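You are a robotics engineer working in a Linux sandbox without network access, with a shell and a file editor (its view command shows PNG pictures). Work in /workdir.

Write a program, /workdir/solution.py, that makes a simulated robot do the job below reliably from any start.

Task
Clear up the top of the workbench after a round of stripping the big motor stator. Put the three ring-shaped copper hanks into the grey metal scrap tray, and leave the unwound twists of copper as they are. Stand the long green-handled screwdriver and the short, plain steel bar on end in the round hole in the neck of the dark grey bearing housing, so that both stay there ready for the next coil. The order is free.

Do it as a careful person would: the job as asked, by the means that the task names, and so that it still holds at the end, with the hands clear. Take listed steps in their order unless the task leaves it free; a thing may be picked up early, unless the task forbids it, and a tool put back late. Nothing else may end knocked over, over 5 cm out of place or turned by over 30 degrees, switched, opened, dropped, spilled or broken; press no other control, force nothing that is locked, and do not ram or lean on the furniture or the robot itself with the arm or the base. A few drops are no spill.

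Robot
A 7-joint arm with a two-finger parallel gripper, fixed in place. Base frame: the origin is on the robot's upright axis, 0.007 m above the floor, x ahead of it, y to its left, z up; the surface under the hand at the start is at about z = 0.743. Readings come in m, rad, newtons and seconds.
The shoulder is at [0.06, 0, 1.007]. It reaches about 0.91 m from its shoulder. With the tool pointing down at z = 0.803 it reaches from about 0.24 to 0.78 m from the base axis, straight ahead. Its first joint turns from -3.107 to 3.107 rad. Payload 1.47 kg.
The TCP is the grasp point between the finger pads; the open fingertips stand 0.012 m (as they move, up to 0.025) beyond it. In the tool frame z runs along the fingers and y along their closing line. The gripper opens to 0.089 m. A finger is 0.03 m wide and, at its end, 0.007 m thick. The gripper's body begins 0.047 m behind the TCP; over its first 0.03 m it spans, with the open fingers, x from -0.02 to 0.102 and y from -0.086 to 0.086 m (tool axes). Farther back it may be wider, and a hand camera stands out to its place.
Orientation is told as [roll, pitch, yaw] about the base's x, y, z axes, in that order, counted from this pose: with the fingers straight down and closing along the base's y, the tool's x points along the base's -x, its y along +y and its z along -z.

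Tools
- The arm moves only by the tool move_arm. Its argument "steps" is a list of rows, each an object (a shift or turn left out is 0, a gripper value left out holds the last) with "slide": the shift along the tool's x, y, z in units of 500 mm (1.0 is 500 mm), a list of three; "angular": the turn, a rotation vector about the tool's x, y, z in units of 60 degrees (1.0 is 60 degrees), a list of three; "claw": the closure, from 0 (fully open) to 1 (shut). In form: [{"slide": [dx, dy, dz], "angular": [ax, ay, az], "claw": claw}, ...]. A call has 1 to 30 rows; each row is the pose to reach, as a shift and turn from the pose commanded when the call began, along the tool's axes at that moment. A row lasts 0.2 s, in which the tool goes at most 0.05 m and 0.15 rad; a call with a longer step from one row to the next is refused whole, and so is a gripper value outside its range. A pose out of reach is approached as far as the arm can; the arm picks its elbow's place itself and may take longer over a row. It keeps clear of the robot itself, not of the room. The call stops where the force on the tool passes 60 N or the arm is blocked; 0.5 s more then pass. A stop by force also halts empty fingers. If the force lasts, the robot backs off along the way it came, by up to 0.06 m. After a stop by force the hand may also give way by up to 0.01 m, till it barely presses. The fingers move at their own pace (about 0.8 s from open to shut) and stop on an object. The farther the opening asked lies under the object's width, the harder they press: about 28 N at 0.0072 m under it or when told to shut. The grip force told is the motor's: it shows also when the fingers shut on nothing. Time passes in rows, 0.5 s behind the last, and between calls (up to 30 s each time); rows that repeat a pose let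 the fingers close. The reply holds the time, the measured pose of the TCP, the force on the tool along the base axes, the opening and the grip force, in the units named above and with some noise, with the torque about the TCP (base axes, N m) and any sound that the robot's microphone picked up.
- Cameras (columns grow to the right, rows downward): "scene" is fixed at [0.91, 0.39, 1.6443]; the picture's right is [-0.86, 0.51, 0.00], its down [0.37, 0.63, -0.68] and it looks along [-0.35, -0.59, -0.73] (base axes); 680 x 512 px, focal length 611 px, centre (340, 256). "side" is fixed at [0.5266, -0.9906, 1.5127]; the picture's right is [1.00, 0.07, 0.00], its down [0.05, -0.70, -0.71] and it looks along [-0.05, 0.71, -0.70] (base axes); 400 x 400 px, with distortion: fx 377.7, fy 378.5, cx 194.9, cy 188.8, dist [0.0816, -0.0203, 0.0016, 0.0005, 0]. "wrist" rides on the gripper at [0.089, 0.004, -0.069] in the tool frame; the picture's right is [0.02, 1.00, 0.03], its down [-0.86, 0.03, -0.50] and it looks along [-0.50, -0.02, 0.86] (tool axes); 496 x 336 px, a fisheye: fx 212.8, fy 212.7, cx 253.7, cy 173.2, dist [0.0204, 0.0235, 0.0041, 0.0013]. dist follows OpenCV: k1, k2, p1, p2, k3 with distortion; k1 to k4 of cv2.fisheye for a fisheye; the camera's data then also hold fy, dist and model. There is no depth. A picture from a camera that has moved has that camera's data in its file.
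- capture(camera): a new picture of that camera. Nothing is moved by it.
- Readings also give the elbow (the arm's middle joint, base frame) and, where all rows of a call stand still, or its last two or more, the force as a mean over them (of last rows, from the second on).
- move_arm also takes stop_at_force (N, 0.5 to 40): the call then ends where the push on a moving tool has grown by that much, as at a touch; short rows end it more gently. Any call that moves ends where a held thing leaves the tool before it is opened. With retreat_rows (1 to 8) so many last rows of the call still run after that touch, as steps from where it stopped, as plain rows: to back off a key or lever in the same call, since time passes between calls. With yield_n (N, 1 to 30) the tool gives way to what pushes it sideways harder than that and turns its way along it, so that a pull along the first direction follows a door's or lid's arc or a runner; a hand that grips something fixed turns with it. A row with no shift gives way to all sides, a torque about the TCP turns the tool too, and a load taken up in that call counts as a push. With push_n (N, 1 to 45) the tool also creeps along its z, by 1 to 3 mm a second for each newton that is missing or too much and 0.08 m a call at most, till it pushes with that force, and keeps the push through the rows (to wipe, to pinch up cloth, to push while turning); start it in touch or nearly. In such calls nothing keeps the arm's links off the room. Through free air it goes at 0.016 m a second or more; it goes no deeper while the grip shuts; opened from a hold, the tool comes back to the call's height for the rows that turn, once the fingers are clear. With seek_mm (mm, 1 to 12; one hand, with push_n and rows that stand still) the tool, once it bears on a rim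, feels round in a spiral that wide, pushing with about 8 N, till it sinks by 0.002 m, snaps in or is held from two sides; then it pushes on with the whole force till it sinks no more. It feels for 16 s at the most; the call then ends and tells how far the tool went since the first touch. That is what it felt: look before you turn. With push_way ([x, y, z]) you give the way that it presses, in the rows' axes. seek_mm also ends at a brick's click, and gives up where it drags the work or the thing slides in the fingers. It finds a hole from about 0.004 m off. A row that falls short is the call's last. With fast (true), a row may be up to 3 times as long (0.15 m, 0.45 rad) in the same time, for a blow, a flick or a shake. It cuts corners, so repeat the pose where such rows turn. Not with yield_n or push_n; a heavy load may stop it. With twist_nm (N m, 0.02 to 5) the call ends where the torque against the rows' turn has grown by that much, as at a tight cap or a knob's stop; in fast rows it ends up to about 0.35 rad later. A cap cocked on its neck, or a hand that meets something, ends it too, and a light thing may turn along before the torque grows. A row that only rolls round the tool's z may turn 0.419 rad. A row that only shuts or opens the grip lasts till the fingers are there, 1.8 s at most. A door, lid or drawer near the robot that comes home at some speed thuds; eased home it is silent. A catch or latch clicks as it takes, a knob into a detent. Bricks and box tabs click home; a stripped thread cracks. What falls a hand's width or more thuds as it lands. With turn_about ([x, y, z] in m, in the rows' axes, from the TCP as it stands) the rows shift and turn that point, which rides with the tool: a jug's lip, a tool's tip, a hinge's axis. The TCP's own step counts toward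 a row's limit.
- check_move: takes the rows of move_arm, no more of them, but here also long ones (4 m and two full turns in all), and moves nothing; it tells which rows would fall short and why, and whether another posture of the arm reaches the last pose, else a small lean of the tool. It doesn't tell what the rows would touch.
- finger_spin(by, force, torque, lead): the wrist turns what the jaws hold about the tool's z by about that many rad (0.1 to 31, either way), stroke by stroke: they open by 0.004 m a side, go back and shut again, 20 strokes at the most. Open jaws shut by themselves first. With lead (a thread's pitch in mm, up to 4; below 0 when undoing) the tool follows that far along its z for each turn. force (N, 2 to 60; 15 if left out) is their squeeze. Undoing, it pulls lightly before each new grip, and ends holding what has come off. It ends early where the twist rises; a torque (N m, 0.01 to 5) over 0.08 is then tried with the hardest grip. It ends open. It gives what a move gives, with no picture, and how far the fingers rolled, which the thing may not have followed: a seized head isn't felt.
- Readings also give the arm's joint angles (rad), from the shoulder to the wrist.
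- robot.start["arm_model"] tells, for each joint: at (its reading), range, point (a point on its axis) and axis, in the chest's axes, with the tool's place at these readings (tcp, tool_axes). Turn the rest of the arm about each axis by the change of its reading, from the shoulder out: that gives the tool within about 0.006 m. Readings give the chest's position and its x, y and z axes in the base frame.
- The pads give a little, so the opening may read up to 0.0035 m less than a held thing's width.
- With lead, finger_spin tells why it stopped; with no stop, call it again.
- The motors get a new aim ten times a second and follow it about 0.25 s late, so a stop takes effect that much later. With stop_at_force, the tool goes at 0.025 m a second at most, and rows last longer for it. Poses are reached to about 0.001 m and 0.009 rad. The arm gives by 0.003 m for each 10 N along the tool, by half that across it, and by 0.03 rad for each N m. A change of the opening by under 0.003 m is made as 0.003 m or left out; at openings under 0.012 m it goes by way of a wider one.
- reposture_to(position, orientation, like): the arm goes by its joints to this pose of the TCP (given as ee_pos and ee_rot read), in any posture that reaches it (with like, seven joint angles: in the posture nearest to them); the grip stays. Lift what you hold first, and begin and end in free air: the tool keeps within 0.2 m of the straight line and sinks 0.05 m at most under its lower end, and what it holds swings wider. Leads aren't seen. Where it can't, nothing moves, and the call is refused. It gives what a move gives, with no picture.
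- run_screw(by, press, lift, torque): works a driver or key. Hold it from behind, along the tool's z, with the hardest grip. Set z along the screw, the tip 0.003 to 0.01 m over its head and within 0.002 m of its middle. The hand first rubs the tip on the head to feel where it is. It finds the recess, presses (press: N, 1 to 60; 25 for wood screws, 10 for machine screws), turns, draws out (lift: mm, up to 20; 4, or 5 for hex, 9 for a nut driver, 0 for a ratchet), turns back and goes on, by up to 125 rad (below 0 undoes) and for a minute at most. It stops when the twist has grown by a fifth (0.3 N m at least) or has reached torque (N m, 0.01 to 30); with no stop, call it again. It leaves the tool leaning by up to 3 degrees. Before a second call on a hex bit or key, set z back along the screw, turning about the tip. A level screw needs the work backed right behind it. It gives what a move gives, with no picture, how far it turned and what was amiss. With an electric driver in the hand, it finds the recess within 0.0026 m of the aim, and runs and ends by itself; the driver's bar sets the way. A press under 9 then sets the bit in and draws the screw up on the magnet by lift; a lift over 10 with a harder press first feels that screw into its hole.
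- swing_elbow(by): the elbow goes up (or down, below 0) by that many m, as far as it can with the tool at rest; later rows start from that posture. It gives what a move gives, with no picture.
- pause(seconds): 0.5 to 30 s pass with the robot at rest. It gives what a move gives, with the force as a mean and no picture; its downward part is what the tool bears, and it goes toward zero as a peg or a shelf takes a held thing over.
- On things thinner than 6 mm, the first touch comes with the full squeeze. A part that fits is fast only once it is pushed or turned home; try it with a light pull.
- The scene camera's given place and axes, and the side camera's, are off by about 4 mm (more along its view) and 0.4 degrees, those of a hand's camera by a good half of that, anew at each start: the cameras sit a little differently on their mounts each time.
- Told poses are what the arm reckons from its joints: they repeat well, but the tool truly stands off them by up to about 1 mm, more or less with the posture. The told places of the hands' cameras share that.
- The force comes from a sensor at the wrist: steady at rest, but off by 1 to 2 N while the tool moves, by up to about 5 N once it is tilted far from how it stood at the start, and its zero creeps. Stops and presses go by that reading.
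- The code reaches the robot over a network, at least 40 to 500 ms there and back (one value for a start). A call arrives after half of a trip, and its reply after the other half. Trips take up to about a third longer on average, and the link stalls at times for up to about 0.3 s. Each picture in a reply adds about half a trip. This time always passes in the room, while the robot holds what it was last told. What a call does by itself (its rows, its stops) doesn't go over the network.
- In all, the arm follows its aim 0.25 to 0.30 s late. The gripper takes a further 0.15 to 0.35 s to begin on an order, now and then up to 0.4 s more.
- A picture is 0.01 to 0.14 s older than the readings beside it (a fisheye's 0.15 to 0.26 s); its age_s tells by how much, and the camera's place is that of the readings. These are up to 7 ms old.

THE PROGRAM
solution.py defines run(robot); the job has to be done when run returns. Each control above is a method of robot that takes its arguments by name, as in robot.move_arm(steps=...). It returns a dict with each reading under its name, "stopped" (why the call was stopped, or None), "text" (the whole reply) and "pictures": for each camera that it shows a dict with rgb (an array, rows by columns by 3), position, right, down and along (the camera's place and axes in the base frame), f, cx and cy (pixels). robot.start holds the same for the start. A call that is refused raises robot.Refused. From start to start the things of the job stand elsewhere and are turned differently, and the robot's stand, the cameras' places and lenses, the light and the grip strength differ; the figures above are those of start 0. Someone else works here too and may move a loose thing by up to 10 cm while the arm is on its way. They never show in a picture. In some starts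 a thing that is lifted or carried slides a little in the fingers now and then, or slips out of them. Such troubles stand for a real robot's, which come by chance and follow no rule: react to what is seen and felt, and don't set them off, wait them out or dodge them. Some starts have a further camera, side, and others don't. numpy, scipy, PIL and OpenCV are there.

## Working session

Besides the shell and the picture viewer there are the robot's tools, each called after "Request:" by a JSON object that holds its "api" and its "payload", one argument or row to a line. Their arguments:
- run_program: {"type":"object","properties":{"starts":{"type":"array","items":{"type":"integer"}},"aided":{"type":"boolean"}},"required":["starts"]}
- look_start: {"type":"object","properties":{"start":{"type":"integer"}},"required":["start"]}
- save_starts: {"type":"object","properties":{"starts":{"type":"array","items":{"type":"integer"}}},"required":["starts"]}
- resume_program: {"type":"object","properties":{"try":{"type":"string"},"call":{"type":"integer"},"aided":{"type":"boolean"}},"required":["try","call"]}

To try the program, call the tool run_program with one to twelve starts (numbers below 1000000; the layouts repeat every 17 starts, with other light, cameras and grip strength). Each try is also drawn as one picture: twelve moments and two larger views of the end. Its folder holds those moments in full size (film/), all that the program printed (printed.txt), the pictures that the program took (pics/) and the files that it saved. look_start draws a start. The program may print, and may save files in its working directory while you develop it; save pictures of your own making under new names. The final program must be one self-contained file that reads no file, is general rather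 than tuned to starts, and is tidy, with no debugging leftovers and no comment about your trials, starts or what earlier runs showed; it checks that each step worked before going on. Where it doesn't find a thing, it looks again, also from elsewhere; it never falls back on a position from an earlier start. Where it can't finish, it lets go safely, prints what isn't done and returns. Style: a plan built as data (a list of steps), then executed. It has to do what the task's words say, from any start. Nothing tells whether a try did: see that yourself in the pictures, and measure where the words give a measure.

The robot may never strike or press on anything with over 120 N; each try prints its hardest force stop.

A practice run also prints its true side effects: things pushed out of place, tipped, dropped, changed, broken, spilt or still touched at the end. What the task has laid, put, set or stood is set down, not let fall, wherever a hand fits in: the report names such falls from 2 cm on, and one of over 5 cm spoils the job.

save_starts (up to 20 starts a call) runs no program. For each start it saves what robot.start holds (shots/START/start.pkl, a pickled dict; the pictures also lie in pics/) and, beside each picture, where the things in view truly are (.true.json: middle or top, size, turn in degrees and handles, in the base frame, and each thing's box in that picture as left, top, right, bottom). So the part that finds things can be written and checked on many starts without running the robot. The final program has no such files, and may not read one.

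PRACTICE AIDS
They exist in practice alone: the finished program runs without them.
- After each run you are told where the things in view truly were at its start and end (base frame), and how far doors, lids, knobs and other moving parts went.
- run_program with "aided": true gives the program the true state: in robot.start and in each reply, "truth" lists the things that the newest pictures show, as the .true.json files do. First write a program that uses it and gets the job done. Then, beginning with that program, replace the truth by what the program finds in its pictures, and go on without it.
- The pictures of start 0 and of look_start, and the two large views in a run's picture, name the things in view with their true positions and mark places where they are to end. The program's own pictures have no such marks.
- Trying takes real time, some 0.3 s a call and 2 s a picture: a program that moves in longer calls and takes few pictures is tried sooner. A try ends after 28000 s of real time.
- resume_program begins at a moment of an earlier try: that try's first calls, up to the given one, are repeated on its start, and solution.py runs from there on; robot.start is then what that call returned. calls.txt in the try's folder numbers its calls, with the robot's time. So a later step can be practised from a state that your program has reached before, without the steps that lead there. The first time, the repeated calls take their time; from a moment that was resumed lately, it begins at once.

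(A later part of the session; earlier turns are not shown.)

```bash
cd /workdir; cat dev/m9_job.py; cat dev/util.py dev/data.py dev/t_det.py
```

```text
# ---------------------------------------------------------------- the work

class Job:
    def __init__(self, robot):
        self.arm = Arm(robot)
        self.world = World(self.arm.kinematics.shoulder)
        self.planner = Planner(self.arm, self.world)
        self.held, self.grasp, self.fumbled = None, None, []
        pictures = robot.start["pictures"]
        self.fixed_cameras = [camera for camera in pictures if camera != "wrist"]
        self.views = [self.view_of(picture) for picture in pictures.values()]
        wrist = self.view_of(pictures["wrist"])
        self.mount = (wrist.position - self.arm.pos) @ self.arm.rot, wrist.axes @ self.arm.rot
        self.middle = None

    # ---- moving and looking

    @property
    def load(self):
        """The held thing's spheres in the tool frame."""
        if not self.arm.gripping:
            return NOTHING
        return placed(self.held.body, -self.grasp.pos @ self.grasp.rot, self.grasp.rot.T)

    def on_bench(self, point):
        return np.array([*point[:2], self.world.top])

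    def travel(self, pos, rot, posture):
        self.arm.glide(self.planner.route(posture, self.load), pos, rot)
        if self.arm.reading["elbow"][2] < self.arm.kinematics.forward(posture[None])[2][0, 3, 2] - 0.02:
            self.arm.raise_elbow()

    def view_of(self, picture):
        hand = placed(np.vstack([hand_spheres(self.arm.width), self.load]), *self.arm.measured())
        return View(picture, np.vstack([hand, *self.world.standing.values()]))

    def snap(self, camera="wrist"):
        self.views = self.views[-3:] + [self.view_of(self.arm.picture(camera))]
        return self.views[-1]

    def look(self, target, distance, used):
        self.travel(*self.planner.viewpoint(self.mount, target, distance, self.load, used))
        view = self.snap()
        used.append(view.position)
        return view

    def sightings(self, shape, view, middle, half, lenience=0.0):
        """Things of a shape in a view, without mistaking the screwdriver's shaft for the bar."""
        found = detect(shape, [view], self.on_bench(middle), half, lenience)
        if shape is BAR:
            for driver in self.world.all(DRIVER):
                tree = cKDTree(driver.spheres[:, :2])
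                found = [bar for bar in found if np.median(tree.query(bar.spheres[:, :2])[0]) > 0.012]
        if shape is LEVER:
            found = [fit(replace(lever, yaw=lever.yaw + np.pi * (lever.rot[:, 0] @ (self.middle - lever.pos) < 0)), [view])
                     for lever in found]
        return found

    def keep_up(self, view):
        """Follow the loose things in a view that are no longer where they were."""
        for old in [thing for shape in (HOUSING, DRIVER, BAR, HANK) for thing in self.world.all(shape)]:
            if old.seen_in(view) < 0.8 or old.distance(view.position) > 0.35 or self.world.in_tray(old):
                continue
            others = [thing for thing in self.world.all(old.shape) if thing is not old]
            found = [thing for thing in self.sightings(old.shape, view, old.pos, 0.12)
                     if all(thing.distance(other.pos) > 0.03 for other in others)]
            if found and np.abs(found[0].spheres - old.spheres).max() > 0.012:
                self.world.forget([old])
                self.world.enter(found[0])

    def leads(self, shape, wanted):
        """Places to look for a thing: where it was, then what wider and wider searches turn up."""
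        yield from sorted(filter(wanted, self.world.all(shape)), key=lambda thing: thing.distance(self.arm.pos))
        used = []
        searches = [lambda: list(self.views), lambda: [self.snap(camera) for camera in self.fixed_cameras]]
        across = np.cross(UP, unit((self.middle - self.world.shoulder) * [1, 1, 0]))
        searches += [lambda side=side: [self.look(self.middle + side * across, 0.38, used)] for side in (0, -0.25, 0.25)]
        for search in searches:
            found = [thing for view in search() for thing in self.sightings(shape, view, self.middle, 0.55, 0.1)
                     if wanted(thing)]
            support = {thing: sum(other.score ** 2 for other in found if other.distance(thing.pos) < 0.06) + thing.score
                       for thing in found}
            if found:
                yield max(found, key=support.get)

    def locate(self, shape, wanted=lambda thing: True):
        """Find a thing and take its place from a picture aimed at it."""
        used, height = [], shape.points[:, 2].mean() * UP
        for lead in self.leads(shape, wanted):
            for _ in range(2):
                view = self.look(lead.pos + height, VIEW_DISTANCE[shape], used)
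                found = list(filter(wanted, self.sightings(shape, view, lead.pos, 0.15)))
                if shape is HANK:
                    found.sort(key=lambda thing: thing.distance(lead.pos))
                    self.world.forget([lead])
                if not found:
                    break
                self.world.enter(found[0])
                if found[0].distance(lead.pos) < 0.05:
                    self.keep_up(view)
                    self.world.enter(found[0])
                    return found[0]
                lead = found[0]
                used.clear()
        raise Trouble(f"the {shape.name} wasn't found")

    # ---- the bench

    def find_hanks(self):
        """A first idea of where the work lies, from any camera; the wrist looks round if none shows it."""
        start = self.arm.joints
        for swing in (0, 0.4, -0.4, 0.8, -0.8):
            if swing:
                postures = np.linspace(self.arm.joints, start + swing * np.eye(7)[0], 12)
                self.arm.glide(postures, *(part[0] for part in self.arm.kinematics.forward(postures[-1:])[:2]))
                self.views = [self.snap(camera) for camera in ("wrist", *self.fixed_cameras)]
            found = [self.sightings(HANK, view, self.world.shoulder + [0.3, 0, 0], 0.8)[:HANKS] for view in self.views]
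            hanks = max(found, key=lambda hanks: sum(hank.score for hank in hanks))
            if len(hanks) > 1:
                return hanks
        raise Trouble("no hanks were found")

    def feel_bench(self):
        """Find the work and touch the bench inside a hank to learn its height."""
        if self.middle is None:
            for hank in self.find_hanks():
                self.world.enter(hank)
            self.middle = np.mean([hank.pos for hank in self.world.all(HANK)], 0)
        self.arm.open_to(0.014)
        self.arm.raise_elbow()
        view = self.look(self.middle, 0.38, [])
        for shape in (HOUSING, DRIVER, BAR, HANK):
            for thing in self.sightings(shape, view, self.middle, 0.4)[:HANKS if shape is HANK else 1]:
                self.world.enter(thing)
        hank = self.locate(HANK)
        sites = [(0, 0, way, 0) for way in np.arange(6) * np.pi / 6]
        grasps, postures = self.planner.picks(hank, pinches(sites, [(0, 0), (0.2, 1), (0.4, 2)], [(0, 0)], 0.014), 0.014)
        index, posture = self.planner.cheapest(
            grasps.cost, lambda i: (self.planner.effort(self.arm.joints, postures[i]), postures[i]))
        self.approach(hank, grasps[index], posture)
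        level = self.arm.pos[2] - HOVER - 0.001
        touched = self.arm.shift(-UP * (HOVER + 0.03), 0.002, 3)
        rise = self.arm.pos[2] - level
        self.arm.shift(UP * HOVER)
        if not touched or rise > 0.02:
            raise Trouble("the bench wasn't felt where it should be")
        self.world.top += rise
        self.world.things = [replace(thing, pos=self.on_bench(thing.pos)) for thing in self.world.things]
        self.middle = self.on_bench(self.middle)

    # ---- taking and letting go

    def approach(self, thing, grasp, posture):
        """Hover over a grasp and make sure that the thing is still there."""
        pos, rot = grasp.tool(thing.pos, thing.rot)
        self.travel(pos + HOVER * UP, rot, posture)
        view = self.snap()
        again, seen = fit(thing, [view]), thing.seen_in(view)
        if seen > 0.25 and (again.score < 0.35 * seen or abs((again.pos - thing.pos) @ rot[:, 1]) > 0.012):
            raise Trouble(f"the {thing.shape.name} isn't where it was")

    def take(self, thing, goals):
        """Pick a thing up by a grasp that also suits one of the goals."""
        handling = HANDLING[thing.shape]
        grasps, postures = self.planner.picks(thing, grasps_on(thing), handling.opening)
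        for place in self.fumbled:
            grasps.cost += np.linalg.norm(grasps.tool(thing.pos, thing.rot)[0] - place, axis=1) < 0.012
        index = self.planner.transfer(grasps, postures, goals, handling.opening)[0]
        self.arm.open_to(handling.opening)
        self.approach(thing, grasps[index], postures[index])
        place = self.arm.pos - HOVER * UP
        rise = self.arm.lower(HOVER, 0.006, 3)
        self.arm.shift(0.0012 * UP)
        if rise < handling.widths[1]:
            self.arm.open_to(0)
        if not (rise < handling.widths[1] and handling.widths[0] < self.arm.width < handling.widths[1]):
            self.fumbled.append(place)
            self.arm.open_to(handling.opening)
            self.arm.shift(place + HOVER * UP - self.arm.pos)
            raise Trouble(f"the fingers didn't close on the {thing.shape.name}")
        self.held, self.arm.gripping = thing, True
        self.grasp = replace(grasps[index], pos=grasps.pos[index] + (self.arm.pos - place) * UP)
        self.world.forget([thing])
        self.arm.shift(HOVER * UP, 0.008)

    def carry(self, goals):
        opening = HANDLING[self.held.shape].opening
        self.travel(*self.planner.transfer(self.grasp[None], self.arm.joints[None], goals, opening)[1:])

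    def put_back(self):
        """Lay the held thing on the bench again."""
        self.carry(bench_goals(self.held))
        self.let_go()

    def let_go(self):
        """Lower the held thing until it rests, open and rise."""
        self.arm.lower(self.world.heights(placed(self.load, self.arm.pos, self.arm.rot)).min(), 0.02, 4)
        self.arm.open_to(HANDLING[self.held.shape].opening)
        self.arm.shift(HOVER * UP)

    def held_place(self):
        rot = self.arm.rot @ self.grasp.rot.T
        return replace(self.held, pos=self.on_bench(self.arm.pos - rot @ self.grasp.pos), yaw=bearing(rot[:, 0]))

    # ---- hanks

    def stow_hank(self, count):
        if self.arm.gripping:
            self.count_hanks()
        else:
            hank = self.locate(HANK, lambda thing: not self.world.in_tray(thing))
            self.take(hank, tray_goals(self.world, hank, HANKS - count))
        self.carry(tray_goals(self.world, self.held, HANKS - count))
        tray, above = self.world.one(TRAY), self.arm.pos[2]
        lying = list(filter(self.world.in_tray, self.world.all(HANK)))
        met_wall = False
        for nudges in range(4):
            rise = self.arm.lower(TRAY_HEIGHT + 0.017, 0.012, 4)
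            on_wall = rise > HANK_HEIGHT + 0.01
            if not on_wall and (rise < 0.01 or not lying or met_wall or nudges > 1):
                self.world.enter(self.held_place())
                self.arm.open_to(HANDLING[HANK].opening)
                self.arm.shift((above - self.arm.pos[2]) * UP, 0.01)
                return
            met_wall, middle = met_wall or on_wall, self.held_place().pos
            way = tray.pos - middle if on_wall else middle - min(lying, key=lambda hank: hank.distance(middle)).pos
            self.arm.shift((above - self.arm.pos[2]) * UP, 0.01)
            self.arm.shift(0.012 * unit(way))
        raise Trouble("the hank didn't go down into the tray")

    def count_hanks(self):
        """Look into the tray and tell how many hanks lie in it."""
        expected = list(filter(self.world.in_tray, self.world.all(HANK)))
        tray, view = self.locate(TRAY), self.views[-1]
        self.world.forget(expected)
        confirmed = [hank for hank in (fit(hank, [view]) for hank in expected) if hank.score > 0.42]
        for hank in confirmed + self.sightings(HANK, view, tray.pos, 0.2):
            self.world.enter(hank)
        return sum(map(self.world.in_tray, self.world.all(HANK)))

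    def hanks_stowed(self, count):
        return self.count_hanks() >= count

    # ---- rods

    def stand_rod(self, shape):
        self.locate(HOUSING)
        if not self.arm.gripping:
            rod = self.locate(shape)
            self.take(rod, bore_goals(self.world, rod))
        self.carry(bore_goals(self.world, self.held))
        ends = (np.outer((0.5, -0.5), [HANDLING[shape].length, 0, 0]) - self.grasp.pos) @ self.grasp.rot
        probe = Probe(self.arm, min(ends, key=lambda end: self.arm.rot[2] @ end), self.world.one(HOUSING).pos)
        try:
            if shape is DRIVER:
                probe.seat_blade()
            else:
                probe.seat_bar(self.world.standing.get(DRIVER))
        except Trouble:
            probe.withdraw()
            raise
        self.arm.open_to(0.02)
        self.arm.open_to(0.045)
        self.arm.shift(-0.07 * probe.ahead, 0.006)

    def rod_stands(self, shape):
        """Look whether the rod rises out of the bore, and note how the rods there lean."""
        used, before = [], dict(self.world.standing)
        housing = self.world.one(HOUSING)
        self.world.standing = {}
        for _ in range(3):
            self.world.standing = {None: placed(ROD_CONE, housing.pos, np.eye(3))}
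            viewpoint = self.planner.viewpoint(self.mount, housing.pos + 0.16 * UP, 0.28, self.load, used)
            self.world.standing = before
            self.travel(*viewpoint)
            self.world.standing = {}
            view = self.snap()
            used.append(view.position)
            for rod in (DRIVER, BAR):
                score, spheres = standing_rod(rod, view, housing, HANDLING[rod].streaks)
                if score > 0.4:
                    self.world.standing[rod] = spheres
                    view.hide(spheres)
                if rod is shape and score > 0.4:
                    self.world.standing = {**before, **self.world.standing}
                    return True
        return False

import pickle,json,numpy as np,glob
np.set_printoptions(precision=3,suppress=True,linewidth=200)
def load(s):
    d=pickle.load(open(f'/workdir/shots/{s}/start.pkl','rb')); T={}
    for c in d['pictures']:
        for t in json.load(open(f'/workdir/shots/{s}/pics/000_{c}.true.json'))['things']:
            L=T.setdefault(t['name'],[])
            if not any(x.get('centre',x.get('top'))==t.get('centre',t.get('top')) for x in L): L.append(t)
    return d,T
STARTS=sorted(int(p.split('/')[-1]) for p in glob.glob('/workdir/shots/*') if p.split('/')[-1].isdigit())
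from util import *
import os
for f in sorted(glob.glob('/workdir/dev/m[0-6]_*.py')): exec(compile(open(f).read(),f,'exec'))
def mkview(cam,pic,o):
    R=Rotation.from_euler('xyz',o['ee_rot']).as_matrix()@TOOL_AT_ZERO
    v=View(pic,placed(hand_spheres(o['width']),np.array(o['ee_pos']),R)); v.rgb=pic['rgb']; v.cam=cam; return v
def frame(T):
    a=np.radians(T['steel bar'][0]['yaw']+103.6);u=heading(a);v=heading(a-np.pi/2);o=np.array(T['flat screwdriver'][0]['centre'])-u*.147-v*.103;o[2]=T['steel bar'][0]['foot_top_z'][0]
    return o,u,v
def survey(s):
    L=pickle.load(open(glob.glob(f'/workdir/runs/0[12][90]_start{s}/log.pkl')[0],'rb'));T={}
    for e in L:
        for t in e['truth']:
            Q=T.setdefault(t['name'],[])
            if not any(np.allclose(x.get('centre',x.get('top')),t.get('centre',t.get('top')),atol=.005) for x in Q): Q.append(t)
    return [mkview(e['cam'],e['pic'],e['o']) for e in L],T
def startviews(s):
    d,T=load(s); return [mkview(c,p,d) for c,p in d['pictures'].items()],T
SURV=sorted(int(p.split('start')[-1]) for p in glob.glob('/workdir/runs/0[12][90]_start*') if not '010_' in p)
def rgbat(v,P): return cv2.remap(np.ascontiguousarray(v.rgb[...,::-1]),v.project(P).astype(np.float32),None,cv2.INTER_LINEAR)
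def gray(x,lo,hi): return cv2.cvtColor((np.clip(np.nan_to_num((x-lo)/(hi-lo)),0,1)*255).astype(np.uint8),cv2.COLOR_GRAY2BGR)
def heat(x,lo,hi): return cv2.applyColorMap(gray(x,lo,hi),cv2.COLORMAP_TURBO)*np.isfinite(x)[...,None].astype(np.uint8)
def tile(I,n,name='/workdir/pics/v.png'):
    I=list(I)+[np.zeros_like(I[0])]*(-len(I)%n); cv2.imwrite(name,np.vstack([np.hstack(I[i:i+n]) for i in range(0,len(I),n)]))
def benchgrid(T,h=0.01,step=.003,U=(-.1,.95),V=(-.18,.32)):
    o,u,v=frame(T);a,b=np.meshgrid(np.arange(U[1],U[0],-step),np.arange(V[1],V[0],-step));return o+a[...,None]*u+b[...,None]*v+UP*h
def draw(im,view,thing,col=(0,255,255)):
    P=(thing.shape.points*[*thing.size,1])@thing.rot.T+thing.pos
    for x,y in view.project(P): cv2.circle(im,(int(round(x)),int(round(y))),1,col,-1)
def bgr(v): return np.ascontiguousarray(v.rgb[...,::-1])
from data import *
import time,sys
NAMES={'hank':'tied copper hank','steel bar':'steel bar','screwdriver':'flat screwdriver','bearing housing':'bearing housing','scrap tray':'copper scrap tray'}
def judge(shape,found,T):
    tp=[];fp=[];ts=T.get(NAMES[shape.name],[])
    for f in found:
        e=[np.linalg.norm(np.array(t.get('centre',t.get('top')))[:2]-f.pos[:2]) for t in ts]
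        if e and min(e)<.02:
            t=ts[int(np.argmin(e))];P=shape.period or 1e-6;dy=np.degrees((f.yaw-np.radians(t['yaw'])+P/2)%P-P/2)
            tp.append('%.2f/%.0fmm/%.0f'%(f.score,min(e)*1e3,dy)+('/%.0f,%.0f'%tuple((f.size*TRAY_HALF*2-t['size'])*1e3) if shape is TRAY else ''))
        else: fp.append(f.score)
    return ' '.join(tp)+(' FP%.2f'%max(fp) if fp else '')
if __name__=='__main__':
  for shape,idx in ((HANK,[-5]),(BAR,[-5]),(DRIVER,[-6]),(HOUSING,[-6]),(TRAY,[-4])):
    shape.needed=.3;t=time.time();print(shape.name)
    for s in SURV:
        V,T=survey(s);o,u,v=frame(T)
        print('  ',s,judge(shape,detect(shape,[V[i] for i in idx],o+u*.4,.45),T),' || ',judge(shape,detect(shape,V[-6:-3],o+u*.4,.45),T))
    print('  t',(time.time()-t)/12/4)
```

View /workdir/start0/pics/000_scene.png

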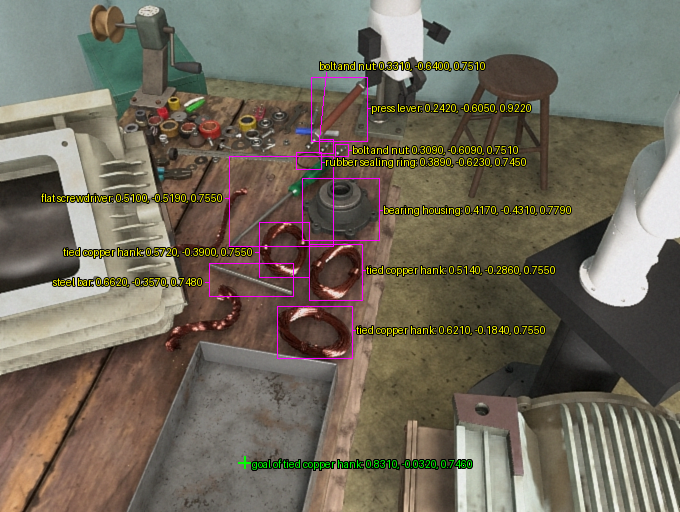

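```bash
cd /workdir; ls runs; cat dev/base0.py dev/base1.py; cat dev/e9.py; echo -----; cat dev/e10.py
```

```text
002_start3
004_start3
005_start5
006_start5
007_start5
008_start5
009_start5
010_start5
011_start5
012_start5
013_start5
014_start5
015_start5
016_start5
017_start5
018_start5
019_start0
019_start1
019_start10
019_start11
019_start12
019_start13
019_start2
019_start4
019_start6
019_start7
019_start8
019_start9
import numpy as np, pickle, time
from scipy.spatial.transform import Rotation as Rot
np.set_printoptions(precision=4,suppress=True,linewidth=200)
R0=np.diag([-1.,1,-1]); UP=np.array([0,0,1.]); SH=np.array([.06,0,1.007])
def unit(v): v=np.asarray(v,float); return v/np.linalg.norm(v)
def rot(v): return Rot.from_rotvec(v).as_matrix()
def compose(p,tilt,spin):
    az=np.arctan2(p[1],p[0]-.06)
    return rot([0,0,az])@rot([tilt[1],-tilt[0],0])@rot([0,0,spin])@np.diag([1.,-1,-1])
def split(p,R):
    az=np.arctan2(p[1],p[0]-.06)
    L=rot([0,0,-az])@R@np.diag([1.,-1,-1])
    z=L[:,2]; ax=np.cross(UP,z); n=np.linalg.norm(ax)
    w=ax/max(n,1e-9)*np.arctan2(n,z[2])
    S=rot(-w)@L
    return np.array([-w[1],w[0]]),np.arctan2(S[1,0],S[0,0])
class Arm:
    def __init__(s,robot): s.r=robot; s.take(robot.start); s.log=[]; s.truth=robot.start.get('truth')
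    def take(s,o):
        s.o=o; s.p=np.array(o['ee_pos']); s.R=Rot.from_euler('xyz',o['ee_rot']).as_matrix()@R0; s.q=np.array(o['joint angles']); return o
    def rows(s,poses,claw=None):
        out=[]
        for p,R in poses:
            r={'slide':list(map(float,s.R.T@(p-s.p)/.5)),'angular':list(map(float,Rot.from_matrix(s.R.T@R).as_rotvec()/np.radians(60)))}
            if claw is not None: r['claw']=float(claw)
            out.append(r)
        return out
    def go(s,p,R,step=.035,claw=None,**k):
        p=np.array(p,float)
        t0,s0=split(s.p,s.R); t1,s1=split(p,R)
        if abs(s0)>2.3 and s0*s.q[6]>0: s0-=np.sign(s0)*2*np.pi
        n=int(max(np.linalg.norm(p-s.p)/step,(np.linalg.norm(t1-t0)+abs(s1-s0)+np.linalg.norm((p-s.p)[:2])*2)/.12))+1
        poses=[(s.p+(p-s.p)*f,compose(s.p+(p-s.p)*f,t0+(t1-t0)*f,s0+(s1-s0)*f)) for f in np.arange(1,n+1)/n]
        for i in range(0,n,30):
            o=s.take(s.r.move_arm(steps=s.rows(poses[i:i+30],claw),**k))
            if o['stopped']: break
        if 0: print('go t=%.1f'%o['time_s'],p,'err',s.p-p,round(Rot.from_matrix(s.R.T@R).magnitude(),3),'q',s.q,'F',o['ft_force'],'T',o['torque'],'w',o['width'],o['stopped'][:40])
        return o
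    def grip(s,claw):
        o=s.take(s.r.move_arm(steps=[{'claw':float(claw)}]*2)); return o
    def cap(s,c):
        o=s.r.capture(camera=c); s.log.append(dict(cam=c,pic=o['pictures'][c],truth=o.get('truth'),p=s.p,R=s.R,q=s.q)); return o
    def save(s): pickle.dump(s.log,open('log.pkl','wb'))
def find(truth,name): return [t for t in truth if t['name']==name]
import numpy as np, pickle, time
from scipy.spatial.transform import Rotation as Rot
np.set_printoptions(precision=4,suppress=True,linewidth=200)
R0=np.diag([-1.,1,-1]); UP=np.array([0,0,1.]); SH=np.array([.06,0,1.007])
def unit(v): v=np.asarray(v,float); return v/np.linalg.norm(v)
def rot(v): return Rot.from_rotvec(v).as_matrix()
def compose(p,tilt,spin):
    az=np.arctan2(p[1],p[0]-.06)
    return rot([0,0,az])@rot([tilt[1],-tilt[0],0])@rot([0,0,spin])@np.diag([1.,-1,-1])
def split(p,R):
    az=np.arctan2(p[1],p[0]-.06)
    L=rot([0,0,-az])@R@np.diag([1.,-1,-1])
    z=L[:,2]; ax=np.cross(UP,z); n=np.linalg.norm(ax)
    w=ax/max(n,1e-9)*np.arctan2(n,z[2])
    S=rot(-w)@L
    return np.array([-w[1],w[0]]),np.arctan2(S[1,0],S[0,0])
class Arm:
    def __init__(s,robot): s.r=robot; s.take(robot.start); s.log=[]; s.truth=robot.start.get('truth')
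    def take(s,o):
        s.o=o; s.p=np.array(o['ee_pos']); s.R=Rot.from_euler('xyz',o['ee_rot']).as_matrix()@R0; s.q=np.array(o['joint angles']); return o
    def rows(s,poses,claw=None):
        out=[]
        for p,R in poses:
            r={'slide':list(map(float,s.R.T@(p-s.p)/.5)),'angular':list(map(float,Rot.from_matrix(s.R.T@R).as_rotvec()/np.radians(60)))}
            if claw is not None: r['claw']=float(claw)
            out.append(r)
        return out
    def go(s,p,R,step=.035,claw=None,**k):
        p=np.array(p,float)
        t0,s0=split(s.p,s.R); t1,s1=split(p,R)
        if abs(s0)>2.3 and s0*s.q[6]>0: s0-=np.sign(s0)*2*np.pi
        n=int(max(np.linalg.norm(p-s.p)/step,(np.linalg.norm(t1-t0)+abs(s1-s0)+np.linalg.norm((p-s.p)[:2])*2)/.12))+1
        poses=[(s.p+(p-s.p)*f,compose(s.p+(p-s.p)*f,t0+(t1-t0)*f,s0+(s1-s0)*f)) for f in np.arange(1,n+1)/n]
        for i in range(0,n,30):
            o=s.take(s.r.move_arm(steps=s.rows(poses[i:i+30],claw),**k))
            if o['stopped']: break
        if 1: print('go t=%.1f'%o['time_s'],p,'err',s.p-p,round(Rot.from_matrix(s.R.T@R).magnitude(),3),'q',s.q,'F',o['ft_force'],'T',o['torque'],'w',o['width'],o['stopped'],o.get('sound'))
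        return o
    def grip(s,claw):
        o=s.take(s.r.move_arm(steps=[{'claw':float(claw)}]*2)); return o
    def cap(s,c):
        o=s.r.capture(camera=c); s.log.append(dict(cam=c,pic=o['pictures'][c],truth=o.get('truth'),p=s.p,R=s.R,q=s.q)); return o
    def save(s): pickle.dump(s.log,open('log.pkl','wb'))
def find(truth,name): return [t for t in truth if t['name']==name]
def run(robot):
    a=Arm(robot); z0=.758
    ang=np.radians(-11+103.6); u=np.array([np.cos(ang),np.sin(ang),0]); v=np.array([u[1],-u[0],0])
    def show(n,cam='scene'):
        o=a.cap(cam)
        for t in find(o['truth'],n): print('   ',n,t['centre'],t['yaw'],t['tilt'],t['foot_top_z'],'in tool',a.R.T@(np.array(t['centre'])-a.p), [t['centre'] for t in find(o['truth'],'bearing housing')])
    def wait(s=1):
        o=a.take(robot.pause(seconds=s)); print('   pause',o['mean force'],o['torque'],o['width'],o['gripper_force']); return o
    H=np.array([.551,.054,z0])
    def to(t,R,**k): a.go(H+t-R@tip,R,**k); print('tip',a.p+a.R@tip-H,a.o['ft_force'],bool(a.o['stopped']))
    now=lambda: a.p+a.R@tip-H
    def frame(d,alpha):
        x=d*np.cos(alpha)+UP*np.sin(alpha); z=d*np.sin(alpha)-UP*np.cos(alpha); return np.c_[x,np.cross(z,x),z]
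    a.take(robot.move_arm(steps=[{'slide':[0,0,.008]}]))
    a.grip(.4); wait(2); show('flat screwdriver')
    a.take(robot.move_arm(steps=[{'slide':[0,0,-.02*i]} for i in range(1,7)])); wait(3); show('flat screwdriver')
    a.take(robot.move_arm(steps=a.rows([(a.p+(u*.2+UP*.08)*i/10,a.R) for i in range(1,11)])))
    e=v
    c=np.array([.681,.279,.764]); y=np.radians(-11); d=np.array([np.cos(y),np.sin(y),0]); al=.15
    R=frame(d,al); corner=np.array([-.015,0,.025]); g=c-d*.03; g[2]=z0+.0015; g=g-R@corner
    a.go(g+UP*.15,R,claw=.76); a.go(g+UP*.02,R); a.go(g,R); a.grip(1)
    tip=R.T@(c+d*.09-g)
    a.go(g+UP*.1,R); show('steel bar')
    R=frame(v,np.pi/2-al)@rot([0,0,np.pi]); R=rot([0,0,-.9])@R
    to(UP*.1+u*.12-v*.05,R); to(UP*.085-e*.05,R); to(UP*.085-e*.0145,R); show('steel bar')
    for z in (.065,.05,.035,.02,.012):
        to(UP*z-e*.0145,R,step=.002,stop_at_force=6)
        show('steel bar'); show('flat screwdriver')
    a.grip(.83); wait(2); a.go(a.p-unit(R[:,2]*[1,1,0])*.1,R,step=.005); wait(10); show('steel bar'); show('flat screwdriver')
-----
def run(robot):
    a=Arm(robot); z0=.758
    ang=np.radians(-11+103.6); u=np.array([np.cos(ang),np.sin(ang),0]); v=np.array([u[1],-u[0],0])
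    def show(n,cam='scene'):
        o=a.cap(cam)
        for t in find(o['truth'],n): print('   ',n,t['centre'],t['yaw'],t['tilt'],t['foot_top_z'],'in tool',a.R.T@(np.array(t['centre'])-a.p), [t['centre'] for t in find(o['truth'],'bearing housing')])
    def wait(s=1):
        o=a.take(robot.pause(seconds=s)); print('   pause',o['mean force'],o['torque'],o['width'],o['gripper_force']); return o
    H=np.array([.551,.054,z0])
    def to(t,R,**k): a.go(H+t-R@tip,R,**k); print('tip',a.p+a.R@tip-H,a.o['ft_force'],bool(a.o['stopped']))
    now=lambda: a.p+a.R@tip-H
    def frame(d,alpha):
        x=d*np.cos(alpha)+UP*np.sin(alpha); z=d*np.sin(alpha)-UP*np.cos(alpha); return np.c_[x,np.cross(z,x),z]
    tip=a.R.T@(H+[-.0142,-.0004,.0851]-a.p); R=a.R
    e=np.array([np.cos(.63),np.sin(.63),0])
    for r in (.0135,.012,.0105):
        to(UP*.08-e*r,R); to(UP*.062-e*r,R,step=.002,stop_at_force=3)
        show('steel bar'); show('flat screwdriver')
        if now()[2]<.069: break
    for z in (.05,.04,.03,.02,.012):
        to(UP*z-e*(r+.0015),R,step=.002,stop_at_force=10)
        show('steel bar'); show('flat screwdriver')
    a.grip(.83); wait(2); a.go(a.p-unit(R[:,2]*[1,1,0])*.1,R,step=.005); wait(10); show('steel bar'); show('flat screwdriver')
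```

```bash
cd /workdir; cat dev/e8.py; for r in 015 016 017 018; do echo == $r; cut -c1-260 runs/${r}_start5/printed.txt | head -50; done
```

```text
def run(robot):
    a=Arm(robot); z0=.758
    ang=np.radians(-11+103.6); u=np.array([np.cos(ang),np.sin(ang),0]); v=np.array([u[1],-u[0],0])
    def show(n,cam='scene'):
        o=a.cap(cam)
        for t in find(o['truth'],n): print('   ',n,t['centre'],t['yaw'],t['tilt'],t['foot_top_z'],'in tool',a.R.T@(np.array(t['centre'])-a.p), [t['centre'] for t in find(o['truth'],'bearing housing')])
    def wait(s=1):
        o=a.take(robot.pause(seconds=s)); print('   pause',o['mean force'],o['torque'],o['width'],o['gripper_force']); return o
    H=np.array([.551,.054,z0])
    def to(t,R,**k): a.go(H+t-R@tip,R,**k); print('tip',a.p+a.R@tip-H,a.o['ft_force'],bool(a.o['stopped']))
    now=lambda: a.p+a.R@tip-H
    def frame(d,alpha):
        x=d*np.cos(alpha)+UP*np.sin(alpha); z=d*np.sin(alpha)-UP*np.cos(alpha); return np.c_[x,np.cross(z,x),z]
    c=np.array([.683,.05,.77]); y=np.radians(68); d=np.array([np.cos(y),np.sin(y),0]); al=.04
    R=frame(d,-al); corner=np.array([.015,0,.025]); g=c-d*.012; g[2]=z0+.002; g=g-R@corner
    a.go(g+UP*.12+d*.06-v*.05,R,claw=.7); a.go(g+UP*.03+d*.02,R); a.go(g,R,step=.005); a.grip(1)
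    tip=R.T@(c-d*.162+UP*.006-g); print(tip)
    a.go(g+UP*.03+d*.01,R); show('flat screwdriver'); a.go(g+UP*.09+d*.03,R); p=g+UP*.11+u*.15-v*.08; a.go(p,R); a.go(p+UP*.2,R)
    R=frame(v,np.pi/2-al)
    to(UP*.09+u*.1,R); to(UP*.09,R); show('flat screwdriver'); a.cap('wrist'); a.cap('side')
    for off in (0,.006,-.006,.012,-.012):
        m=v*off
        to(m+UP*.082,R); to(m+UP*.04,R,step=.003,stop_at_force=2)
        if not a.o['stopped']: break
        to(m+UP*.082,R)
    ws=[]
    for e in (u,-u,v,-v):
        to(m+UP*.04+e*.016,R,step=.001,stop_at_force=1.1); ws.append(now()); a.go(H+m+UP*.04-R@tip,R)
    m=u*((ws[0]+ws[1])@u/2)+v*((ws[2]+ws[3])@v/2)
    to(m+UP*.04,R); to(m+UP*.005,R,step=.002,stop_at_force=2); show('flat screwdriver'); a.cap('wrist')
    wait(1); a.save()
== 015
[-0.1355 -0.      0.015 ]
    flat screwdriver [0.686, 0.058, 0.799] 68.0 2 [0.778, 0.82] in tool [0.0254 0.0002 0.0148] [[0.551, 0.054, 0.794]]
tip [-0.0032  0.1003  0.0911] [2.6, 1.3, 0.2] False
tip [-0.0007 -0.0017  0.0894] [2.8, 1.0, -0.2] False
    flat screwdriver [0.702, 0.123, 0.773] 67.0 30 [0.751, 0.794] in tool [-0.2029 -0.065   0.1725] [[0.551, 0.054, 0.794]]
tip [-0.0007  0.0013  0.0827] [3.0, 1.2, -0.3] False
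tip [ 0.0008 -0.0002  0.04  ] [2.8, 1.3, 0.2] False
tip [-0.0009  0.0152  0.0396] [2.5, 1.0, -0.1] False
tip [ 0.0007 -0.0132  0.0401] [2.9, 1.0, 0.1] False
tip [0.0171 0.0007 0.0395] [2.7, 1.1, 0.1] False
tip [-0.0159 -0.0019  0.0396] [2.7, 0.9, 0.1] False
tip [0.0002 0.0002 0.0394] [2.7, 1.0, 0.3] False
tip [0.0016 0.002  0.0057] [2.5, 1.4, 0.3] False
    flat screwdriver [0.702, 0.123, 0.773] 67.0 30 [0.751, 0.794] in tool [-0.1213 -0.0607  0.1667] [[0.551, 0.054, 0.794]]
   pause [2.78, 1.13, 0.25] [0.0, 0.09, -0.2] 0.0 21.4
== 016
go t=32.2 [0.6458 0.0793 0.9056] err [ 0.      0.0003 -0.0001] 0.006 q [ 0.677  0.579 -0.684  1.56   0.351  1.161 -1.265] F [-0.2, 0.3, -0.2] T [-0.03, -0.03, 0.0] w 0.0264 None None
go t=34.1 [0.6808 0.0444 0.8156] err [ 0.0008 -0.      0.0008] 0.006 q [ 0.545  0.794 -0.627  1.484  0.461  1.033 -1.367] F [0.1, 0.0, -0.3] T [-0.03, -0.01, -0.01] w 0.0264 None None
go t=37.1 [0.6733 0.0259 0.7856] err [-0.0007 -0.0005  0.    ] 0.002 q [ 0.518  0.81  -0.604  1.552  0.478  0.953 -1.41 ] F [-0.9, 0.6, -0.5] T [-0.06, -0.07, 0.01] w 0.0264 None None
[-0.1355 -0.      0.015 ]
go t=39.4 [0.677  0.0352 0.8156] err [-0.001   0.     -0.0007] 0.007 q [ 0.527  0.775 -0.611  1.511  0.449  1.023 -1.374] F [0.6, 0.3, -2.4] T [0.04, 0.03, 0.0] w 0.0252 None None
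    flat screwdriver [0.687, 0.06, 0.799] 67.0 2 [0.778, 0.82] in tool [0.0277 0.0008 0.0148] [[0.551, 0.054, 0.794]]
go t=40.5 [0.6845 0.0537 0.8756] err [-0.0002  0.0005  0.0005] 0.006 q [ 0.562  0.733 -0.658  1.408  0.421  1.162 -1.332] F [0.3, -0.1, -2.5] T [0.1, 0.0, 0.0] w 0.0252 None None
go t=42.0 [0.5865 0.1721 0.8956] err [ 0.0007 -0.001  -0.0008] 0.006 q [ 0.934  0.463 -0.712  1.763  0.297  1.063 -1.065] F [0.5, -0.5, -1.7] T [0.14, 0.02, -0.01] w 0.0252 None None
go t=43.8 [0.5865 0.1721 1.0956] err [-0.0005  0.0002 -0.0002] 0.005 q [ 0.869  0.398 -0.745  1.251  0.234  1.616 -1.019] F [0.2, 0.3, -2.4] T [0.04, -0.02, -0.01] w 0.0252 None None
go t=49.2 [0.5369 0.1535 0.984 ] err [0.0011 0.0003 0.0011] 0.001 q [ 0.929 -0.182 -0.459  2.7   -2.632  1.021  2.787] F [2.8, 1.2, -1.9] T [0.0, 0.05, -0.16] w 0.0252 None None
tip [-0.0034  0.1002  0.0911] [2.8, 1.2, -1.9] False
go t=51.0 [0.5414 0.0536 0.984 ] err [-0.0004 -0.0009 -0.0012] 0.004 q [ 0.742 -0.3   -0.625  2.777 -3.019  0.937  2.899] F [2.8, 1.0, -2.0] T [0.0, 0.04, -0.15] w 0.0252 None None
tip [-0.0007 -0.0009  0.0888] [2.8, 1.0, -2.0] False
    flat screwdriver [0.557, 0.053, 1.009] -16.0 89 [0.847, 1.172] in tool [0.0268 0.0005 0.0149] [[0.551, 0.054, 0.794]]
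go t=51.9 [0.5414 0.0536 0.976 ] err [ 0.0003  0.0013 -0.    ] 0.004 q [ 0.754 -0.265 -0.623  2.782 -3.011  0.977  2.918] F [2.6, 1.2, -2.1] T [0.0, 0.04, -0.12] w 0.0252 None None
tip [0.0007 0.0013 0.082 ] [2.6, 1.2, -2.1] False
go t=55.5 [0.5414 0.0536 0.934 ] err [ 0.0005 -0.0005  0.0007] 0.003 q [ 0.78  -0.079 -0.632  2.796 -3.025  1.131  3.047] F [2.7, 1.2, -1.9] T [-0.01, 0.06, -0.17] w 0.0252 None None
tip [ 0.0009 -0.0005  0.0407] [2.7, 1.2, -1.9] False
go t=57.6 [0.5407 0.0695 0.934 ] err [ 0.0001 -0.0116 -0.0002] 0.003 q [ 0.787 -0.077 -0.621  2.796 -3.002  1.134  3.04 ] F [2.6, 0.1, -1.8] T [-0.09, 0.11, -0.13] w 0.0252 stopped in row 8: the force on the tool changed by as much as was asked; the commanded 
tip [-0.0004  0.004   0.0398] [2.6, 0.1, -1.8] True
go t=58.4 [0.5414 0.0536 0.934 ] err [ 0.0008 -0.0001  0.0001] 0.007 q [ 0.778 -0.079 -0.63   2.793 -3.023  1.126  3.054] F [3.1, 1.3, -1.7] T [0.0, 0.08, -0.17] w 0.0252 None None
go t=60.4 [0.5422 0.0376 0.934 ] err [-0.0004  0.0108  0.0001] 0.006 q [ 0.768 -0.084 -0.637  2.798 -3.042  1.124  3.06 ] F [2.4, 1.1, -2.0] T [0.01, 0.07, -0.12] w 0.0252 stopped in row 7: the force on the tool changed by as much as was asked; the commanded p
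tip [ 0.0002 -0.0044  0.0401] [2.4, 1.1, -2.0] True
go t=61.1 [0.5414 0.0536 0.934 ] err [-0.0002  0.      0.0002] 0.007 q [ 0.777 -0.08  -0.627  2.798 -3.021  1.131  3.04 ] F [2.9, 1.0, -2.0] T [0.01, 0.03, -0.13] w 0.0252 None None
go t=62.6 [0.5574 0.0543 0.934 ] err [-0.014  -0.0006  0.0001] 0.006 q [ 0.775 -0.073 -0.625  2.789 -3.021  1.126  3.046] F [2.3, 1.2, -2.1] T [0.02, 0.09, -0.15] w 0.0252 stopped in row 4: the force on the tool changed by as much as was asked; the commanded p
tip [ 0.0021 -0.0006  0.0401] [2.3, 1.2, -2.1] True
go t=63.4 [0.5414 0.0536 0.934 ] err [ 0.0004 -0.0003 -0.    ] 0.004 q [ 0.775 -0.077 -0.625  2.796 -3.023  1.134  3.053] F [3.0, 0.9, -2.1] T [0.01, 0.02, -0.12] w 0.0252 None None
go t=66.3 [0.5254 0.0528 0.934 ] err [ 0.0066 -0.      0.0006] 0.006 q [ 0.77  -0.112 -0.621  2.831 -3.023  1.143  3.032] F [3.1, 1.0, -1.9] T [0.0, 0.01, -0.13] w 0.0252 stopped in row 12: the force on the tool changed by as much as was asked; the commanded p
tip [-0.0087 -0.0005  0.0406] [3.1, 1.0, -1.9] True
go t=67.1 [0.5414 0.0536 0.934 ] err [ 0.0003  0.001  -0.0009] 0.011 q [ 0.77  -0.084 -0.623  2.793 -3.032  1.112  3.047] F [2.6, 1.0, -2.3] T [0.0, 0.01, -0.14] w 0.0252 None None
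go t=67.9 [0.5381 0.0533 0.934 ] err [ 0.0003 -0.0005  0.0001] 0.002 q [ 0.768 -0.089 -0.621  2.808 -3.025  1.134  3.044] F [2.6, 0.8, -1.6] T [0.0, 0.1, -0.09] w 0.0252 None None
tip [-0.0029 -0.0006  0.0401] [2.6, 0.8, -1.6] False
go t=71.3 [0.5381 0.0533 0.899 ] err [-0.0004 -0.0006  0.0108] 0.004 q [ 1.869 -0.166 -1.758  2.812 -3.067  1.248  2.958] F [2.5, 0.6, -0.2] T [-0.03, 0.01, -0.1] w 0.0252 stopped in row 15: the force on the tool changed by as much as was asked; the commanded 
tip [-0.0033 -0.0007  0.0158] [2.5, 0.6, -0.2] True
    flat screwdriver [0.553, 0.053, 0.936] -23.0 89 [0.774, 1.098] in tool [0.0267 0.0003 0.0143] [[0.551, 0.054, 0.794]]
   pause [2.69, 1.07, -0.32] [0.0, 0.0, -0.08] 0.0252 27.5
== 017
   pause [2.84, 1.05, 0.02] [-0.01, 0.03, -0.15] 0.0535 0.1
    flat screwdriver [0.573, 0.07, 0.935] 36.0 78 [0.773, 1.097] in tool [-0.0322 -0.0135  0.0261] [[0.551, 0.054, 0.794]]
   pause [2.75, 1.12, 0.07] [-0.01, 0.03, -0.16] 0.0535 0.0
    flat screwdriver [0.573, 0.07, 0.935] 36.0 78 [0.773, 1.097] in tool [-0.032  -0.0137  0.086 ] [[0.551, 0.054, 0.794]]
    steel bar [0.681, 0.279, 0.863] -11.0 0 [0.858, 0.869] in tool [0.0148 0.0002 0.0256] [[0.551, 0.054, 0.794]]
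tip [-0.0544  0.1177  0.1001] [2.6, 1.0, -2.2] False
tip [-0.0502 -0.003   0.0849] [2.6, 1.0, -2.1] False
tip [-0.0142 -0.0004  0.0851] [2.3, 0.9, -2.1] False
    steel bar [0.538, 0.052, 0.934] 119.0 90 [0.844, 1.024] in tool [0.0142 0.0002 0.0266] [[0.551, 0.054, 0.794]]
tip [-0.014  -0.0006  0.0719] [2.3, 0.7, -0.4] True
    steel bar [0.537, 0.053, 0.92] 168.0 89 [0.83, 1.01] in tool [ 0.0152 -0.0001  0.0251] [[0.551, 0.054, 0.794]]
    flat screwdriver [0.573, 0.07, 0.935] 36.0 78 [0.772, 1.097] in tool [-0.0012  0.0383  0.0335] [[0.551, 0.054, 0.794]]
tip [-0.0145 -0.0001  0.0719] [2.4, 0.7, -0.2] True
    steel bar [0.536, 0.053, 0.92] 169.0 89 [0.83, 1.01] in tool [ 0.0152 -0.0007  0.0255] [[0.551, 0.054, 0.794]]
    flat screwdriver [0.573, 0.07, 0.935] 36.0 78 [0.772, 1.097] in tool [-0.0012  0.0384  0.0345] [[0.551, 0.054, 0.794]]
tip [-0.0144 -0.0002  0.0718] [2.5, 0.5, -0.1] True
    steel bar [0.536, 0.053, 0.92] 165.0 89 [0.83, 1.01] in tool [ 0.0151 -0.0008  0.0254] [[0.551, 0.054, 0.794]]
    flat screwdriver [0.573, 0.07, 0.935] 36.0 78 [0.772, 1.097] in tool [-0.0013  0.0383  0.0344] [[0.551, 0.054, 0.794]]
tip [-0.0145 -0.0001  0.0718] [2.2, 0.8, 0.0] True
    steel bar [0.536, 0.053, 0.92] 163.0 89 [0.83, 1.01] in tool [ 0.0151 -0.0008  0.0255] [[0.551, 0.054, 0.794]]
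    flat screwdriver [0.573, 0.07, 0.935] 36.0 78 [0.772, 1.097] in tool [-0.0014  0.0383  0.0344] [[0.551, 0.054, 0.794]]
tip [-0.0144  0.      0.0718] [2.5, 0.8, 0.0] True
    steel bar [0.536, 0.053, 0.92] 161.0 89 [0.83, 1.01] in tool [ 0.0151 -0.001   0.0255] [[0.551, 0.054, 0.794]]
    flat screwdriver [0.573, 0.07, 0.935] 36.0 78 [0.772, 1.097] in tool [-0.0014  0.0381  0.0345] [[0.551, 0.054, 0.794]]
   pause [2.5, 0.96, -0.81] [-0.13, 0.0, -0.37] 0.0151 0.0
   pause [2.59, 0.83, -0.98] [-0.11, 0.0, -0.36] 0.0151 0.0
    steel bar [0.625, -0.048, 0.764] -176.0 72 [0.757, 0.77] in tool [0.1338 0.0006 0.281 ] [[0.551, 0.054, 0.794]]
    flat screwdriver [0.573, 0.07, 0.935] 36.0 78 [0.772, 1.097] in tool [-0.0168  0.0387  0.1335] [[0.551, 0.054, 0.794]]
== 018
tip [-0.0115 -0.0082  0.0802] [2.2, 1.3, -2.1] False
tip [-0.0112 -0.0081  0.071 ] [2.0, 0.5, -0.3] True
    steel bar [0.54, 0.045, 0.92] 177.0 89 [0.829, 1.01] in tool [ 0.0144 -0.0005  0.0259] [[0.551, 0.054, 0.794]]
    flat screwdriver [0.573, 0.07, 0.935] 36.0 78 [0.773, 1.097] in tool [-0.0007  0.0409  0.0263] [[0.551, 0.054, 0.794]]
tip [-0.0101 -0.0068  0.0803] [1.7, 0.6, -2.0] False
tip [-0.0109 -0.0074  0.0734] [1.1, 0.5, -2.2] True
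    steel bar [0.541, 0.046, 0.922] 172.0 89 [0.832, 1.012] in tool [0.0149 0.0001 0.0257] [[0.551, 0.054, 0.794]]
    flat screwdriver [0.573, 0.071, 0.934] 38.0 78 [0.772, 1.097] in tool [0.0027 0.0406 0.0257] [[0.551, 0.054, 0.794]]
tip [-0.009  -0.0071  0.0801] [-0.8, -0.8, -1.9] False
tip [-0.009  -0.0072  0.0787] [0.0, -0.6, -1.4] True
    steel bar [0.542, 0.047, 0.927] -174.0 89 [0.837, 1.017] in tool [ 0.0152 -0.0003  0.0251] [[0.551, 0.054, 0.794]]
    flat screwdriver [0.575, 0.07, 0.935] 35.0 78 [0.773, 1.096] in tool [0.0067 0.0398 0.0279] [[0.551, 0.054, 0.794]]
tip [-0.0096 -0.0084  0.0675] [-0.7, -1.2, -0.3] True
    steel bar [0.542, 0.045, 0.916] -177.0 88 [0.826, 1.006] in tool [ 0.0149 -0.0007  0.0259] [[0.551, 0.054, 0.794]]
    flat screwdriver [0.575, 0.07, 0.935] 36.0 78 [0.773, 1.096] in tool [-0.0045  0.0405  0.0257] [[0.551, 0.054, 0.794]]
tip [-0.0091 -0.009   0.0665] [-0.1, -1.3, 0.1] True
    steel bar [0.542, 0.045, 0.915] -176.0 88 [0.825, 1.005] in tool [ 0.0149 -0.0007  0.0256] [[0.551, 0.054, 0.794]]
    flat screwdriver [0.573, 0.069, 0.935] 37.0 79 [0.773, 1.097] in tool [-0.0054  0.0383  0.0246] [[0.551, 0.054, 0.794]]
tip [-0.0091 -0.0088  0.0659] [-0.4, -1.5, 0.4] True
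    steel bar [0.542, 0.045, 0.914] 176.0 88 [0.824, 1.005] in tool [ 0.0153 -0.0003  0.0255] [[0.551, 0.054, 0.794]]
    flat screwdriver [0.573, 0.069, 0.935] 36.0 79 [0.773, 1.097] in tool [-0.0058  0.0388  0.0244] [[0.551, 0.054, 0.794]]
tip [-0.0091 -0.0086  0.0657] [-1.1, -1.9, 1.1] True
    steel bar [0.542, 0.045, 0.914] 178.0 88 [0.824, 1.004] in tool [ 0.0151 -0.0004  0.0258] [[0.551, 0.054, 0.794]]
    flat screwdriver [0.573, 0.069, 0.935] 35.0 79 [0.773, 1.097] in tool [-0.0059  0.0388  0.0247] [[0.551, 0.054, 0.794]]
tip [-0.0094 -0.0084  0.0653] [-0.7, -2.1, 1.3] True
    steel bar [0.542, 0.045, 0.914] 178.0 88 [0.824, 1.004] in tool [ 0.0148 -0.0005  0.0258] [[0.551, 0.054, 0.794]]
    flat screwdriver [0.573, 0.068, 0.935] 33.0 80 [0.773, 1.097] in tool [-0.0065  0.038   0.0254] [[0.551, 0.054, 0.794]]
   pause [2.57, 0.72, -0.87] [-0.13, -0.03, -0.36] 0.0151 0.1
   pause [2.67, 0.87, -0.99] [-0.14, -0.02, -0.39] 0.0151 0.0
    steel bar [0.542, 0.045, 0.914] 177.0 88 [0.824, 1.004] in tool [-0.0008 -0.0031  0.1257] [[0.551, 0.054, 0.794]]
    flat screwdriver [0.572, 0.068, 0.936] 33.0 80 [0.773, 1.098] in tool [-0.0219  0.0352  0.1249] [[0.551, 0.054, 0.794]]
```

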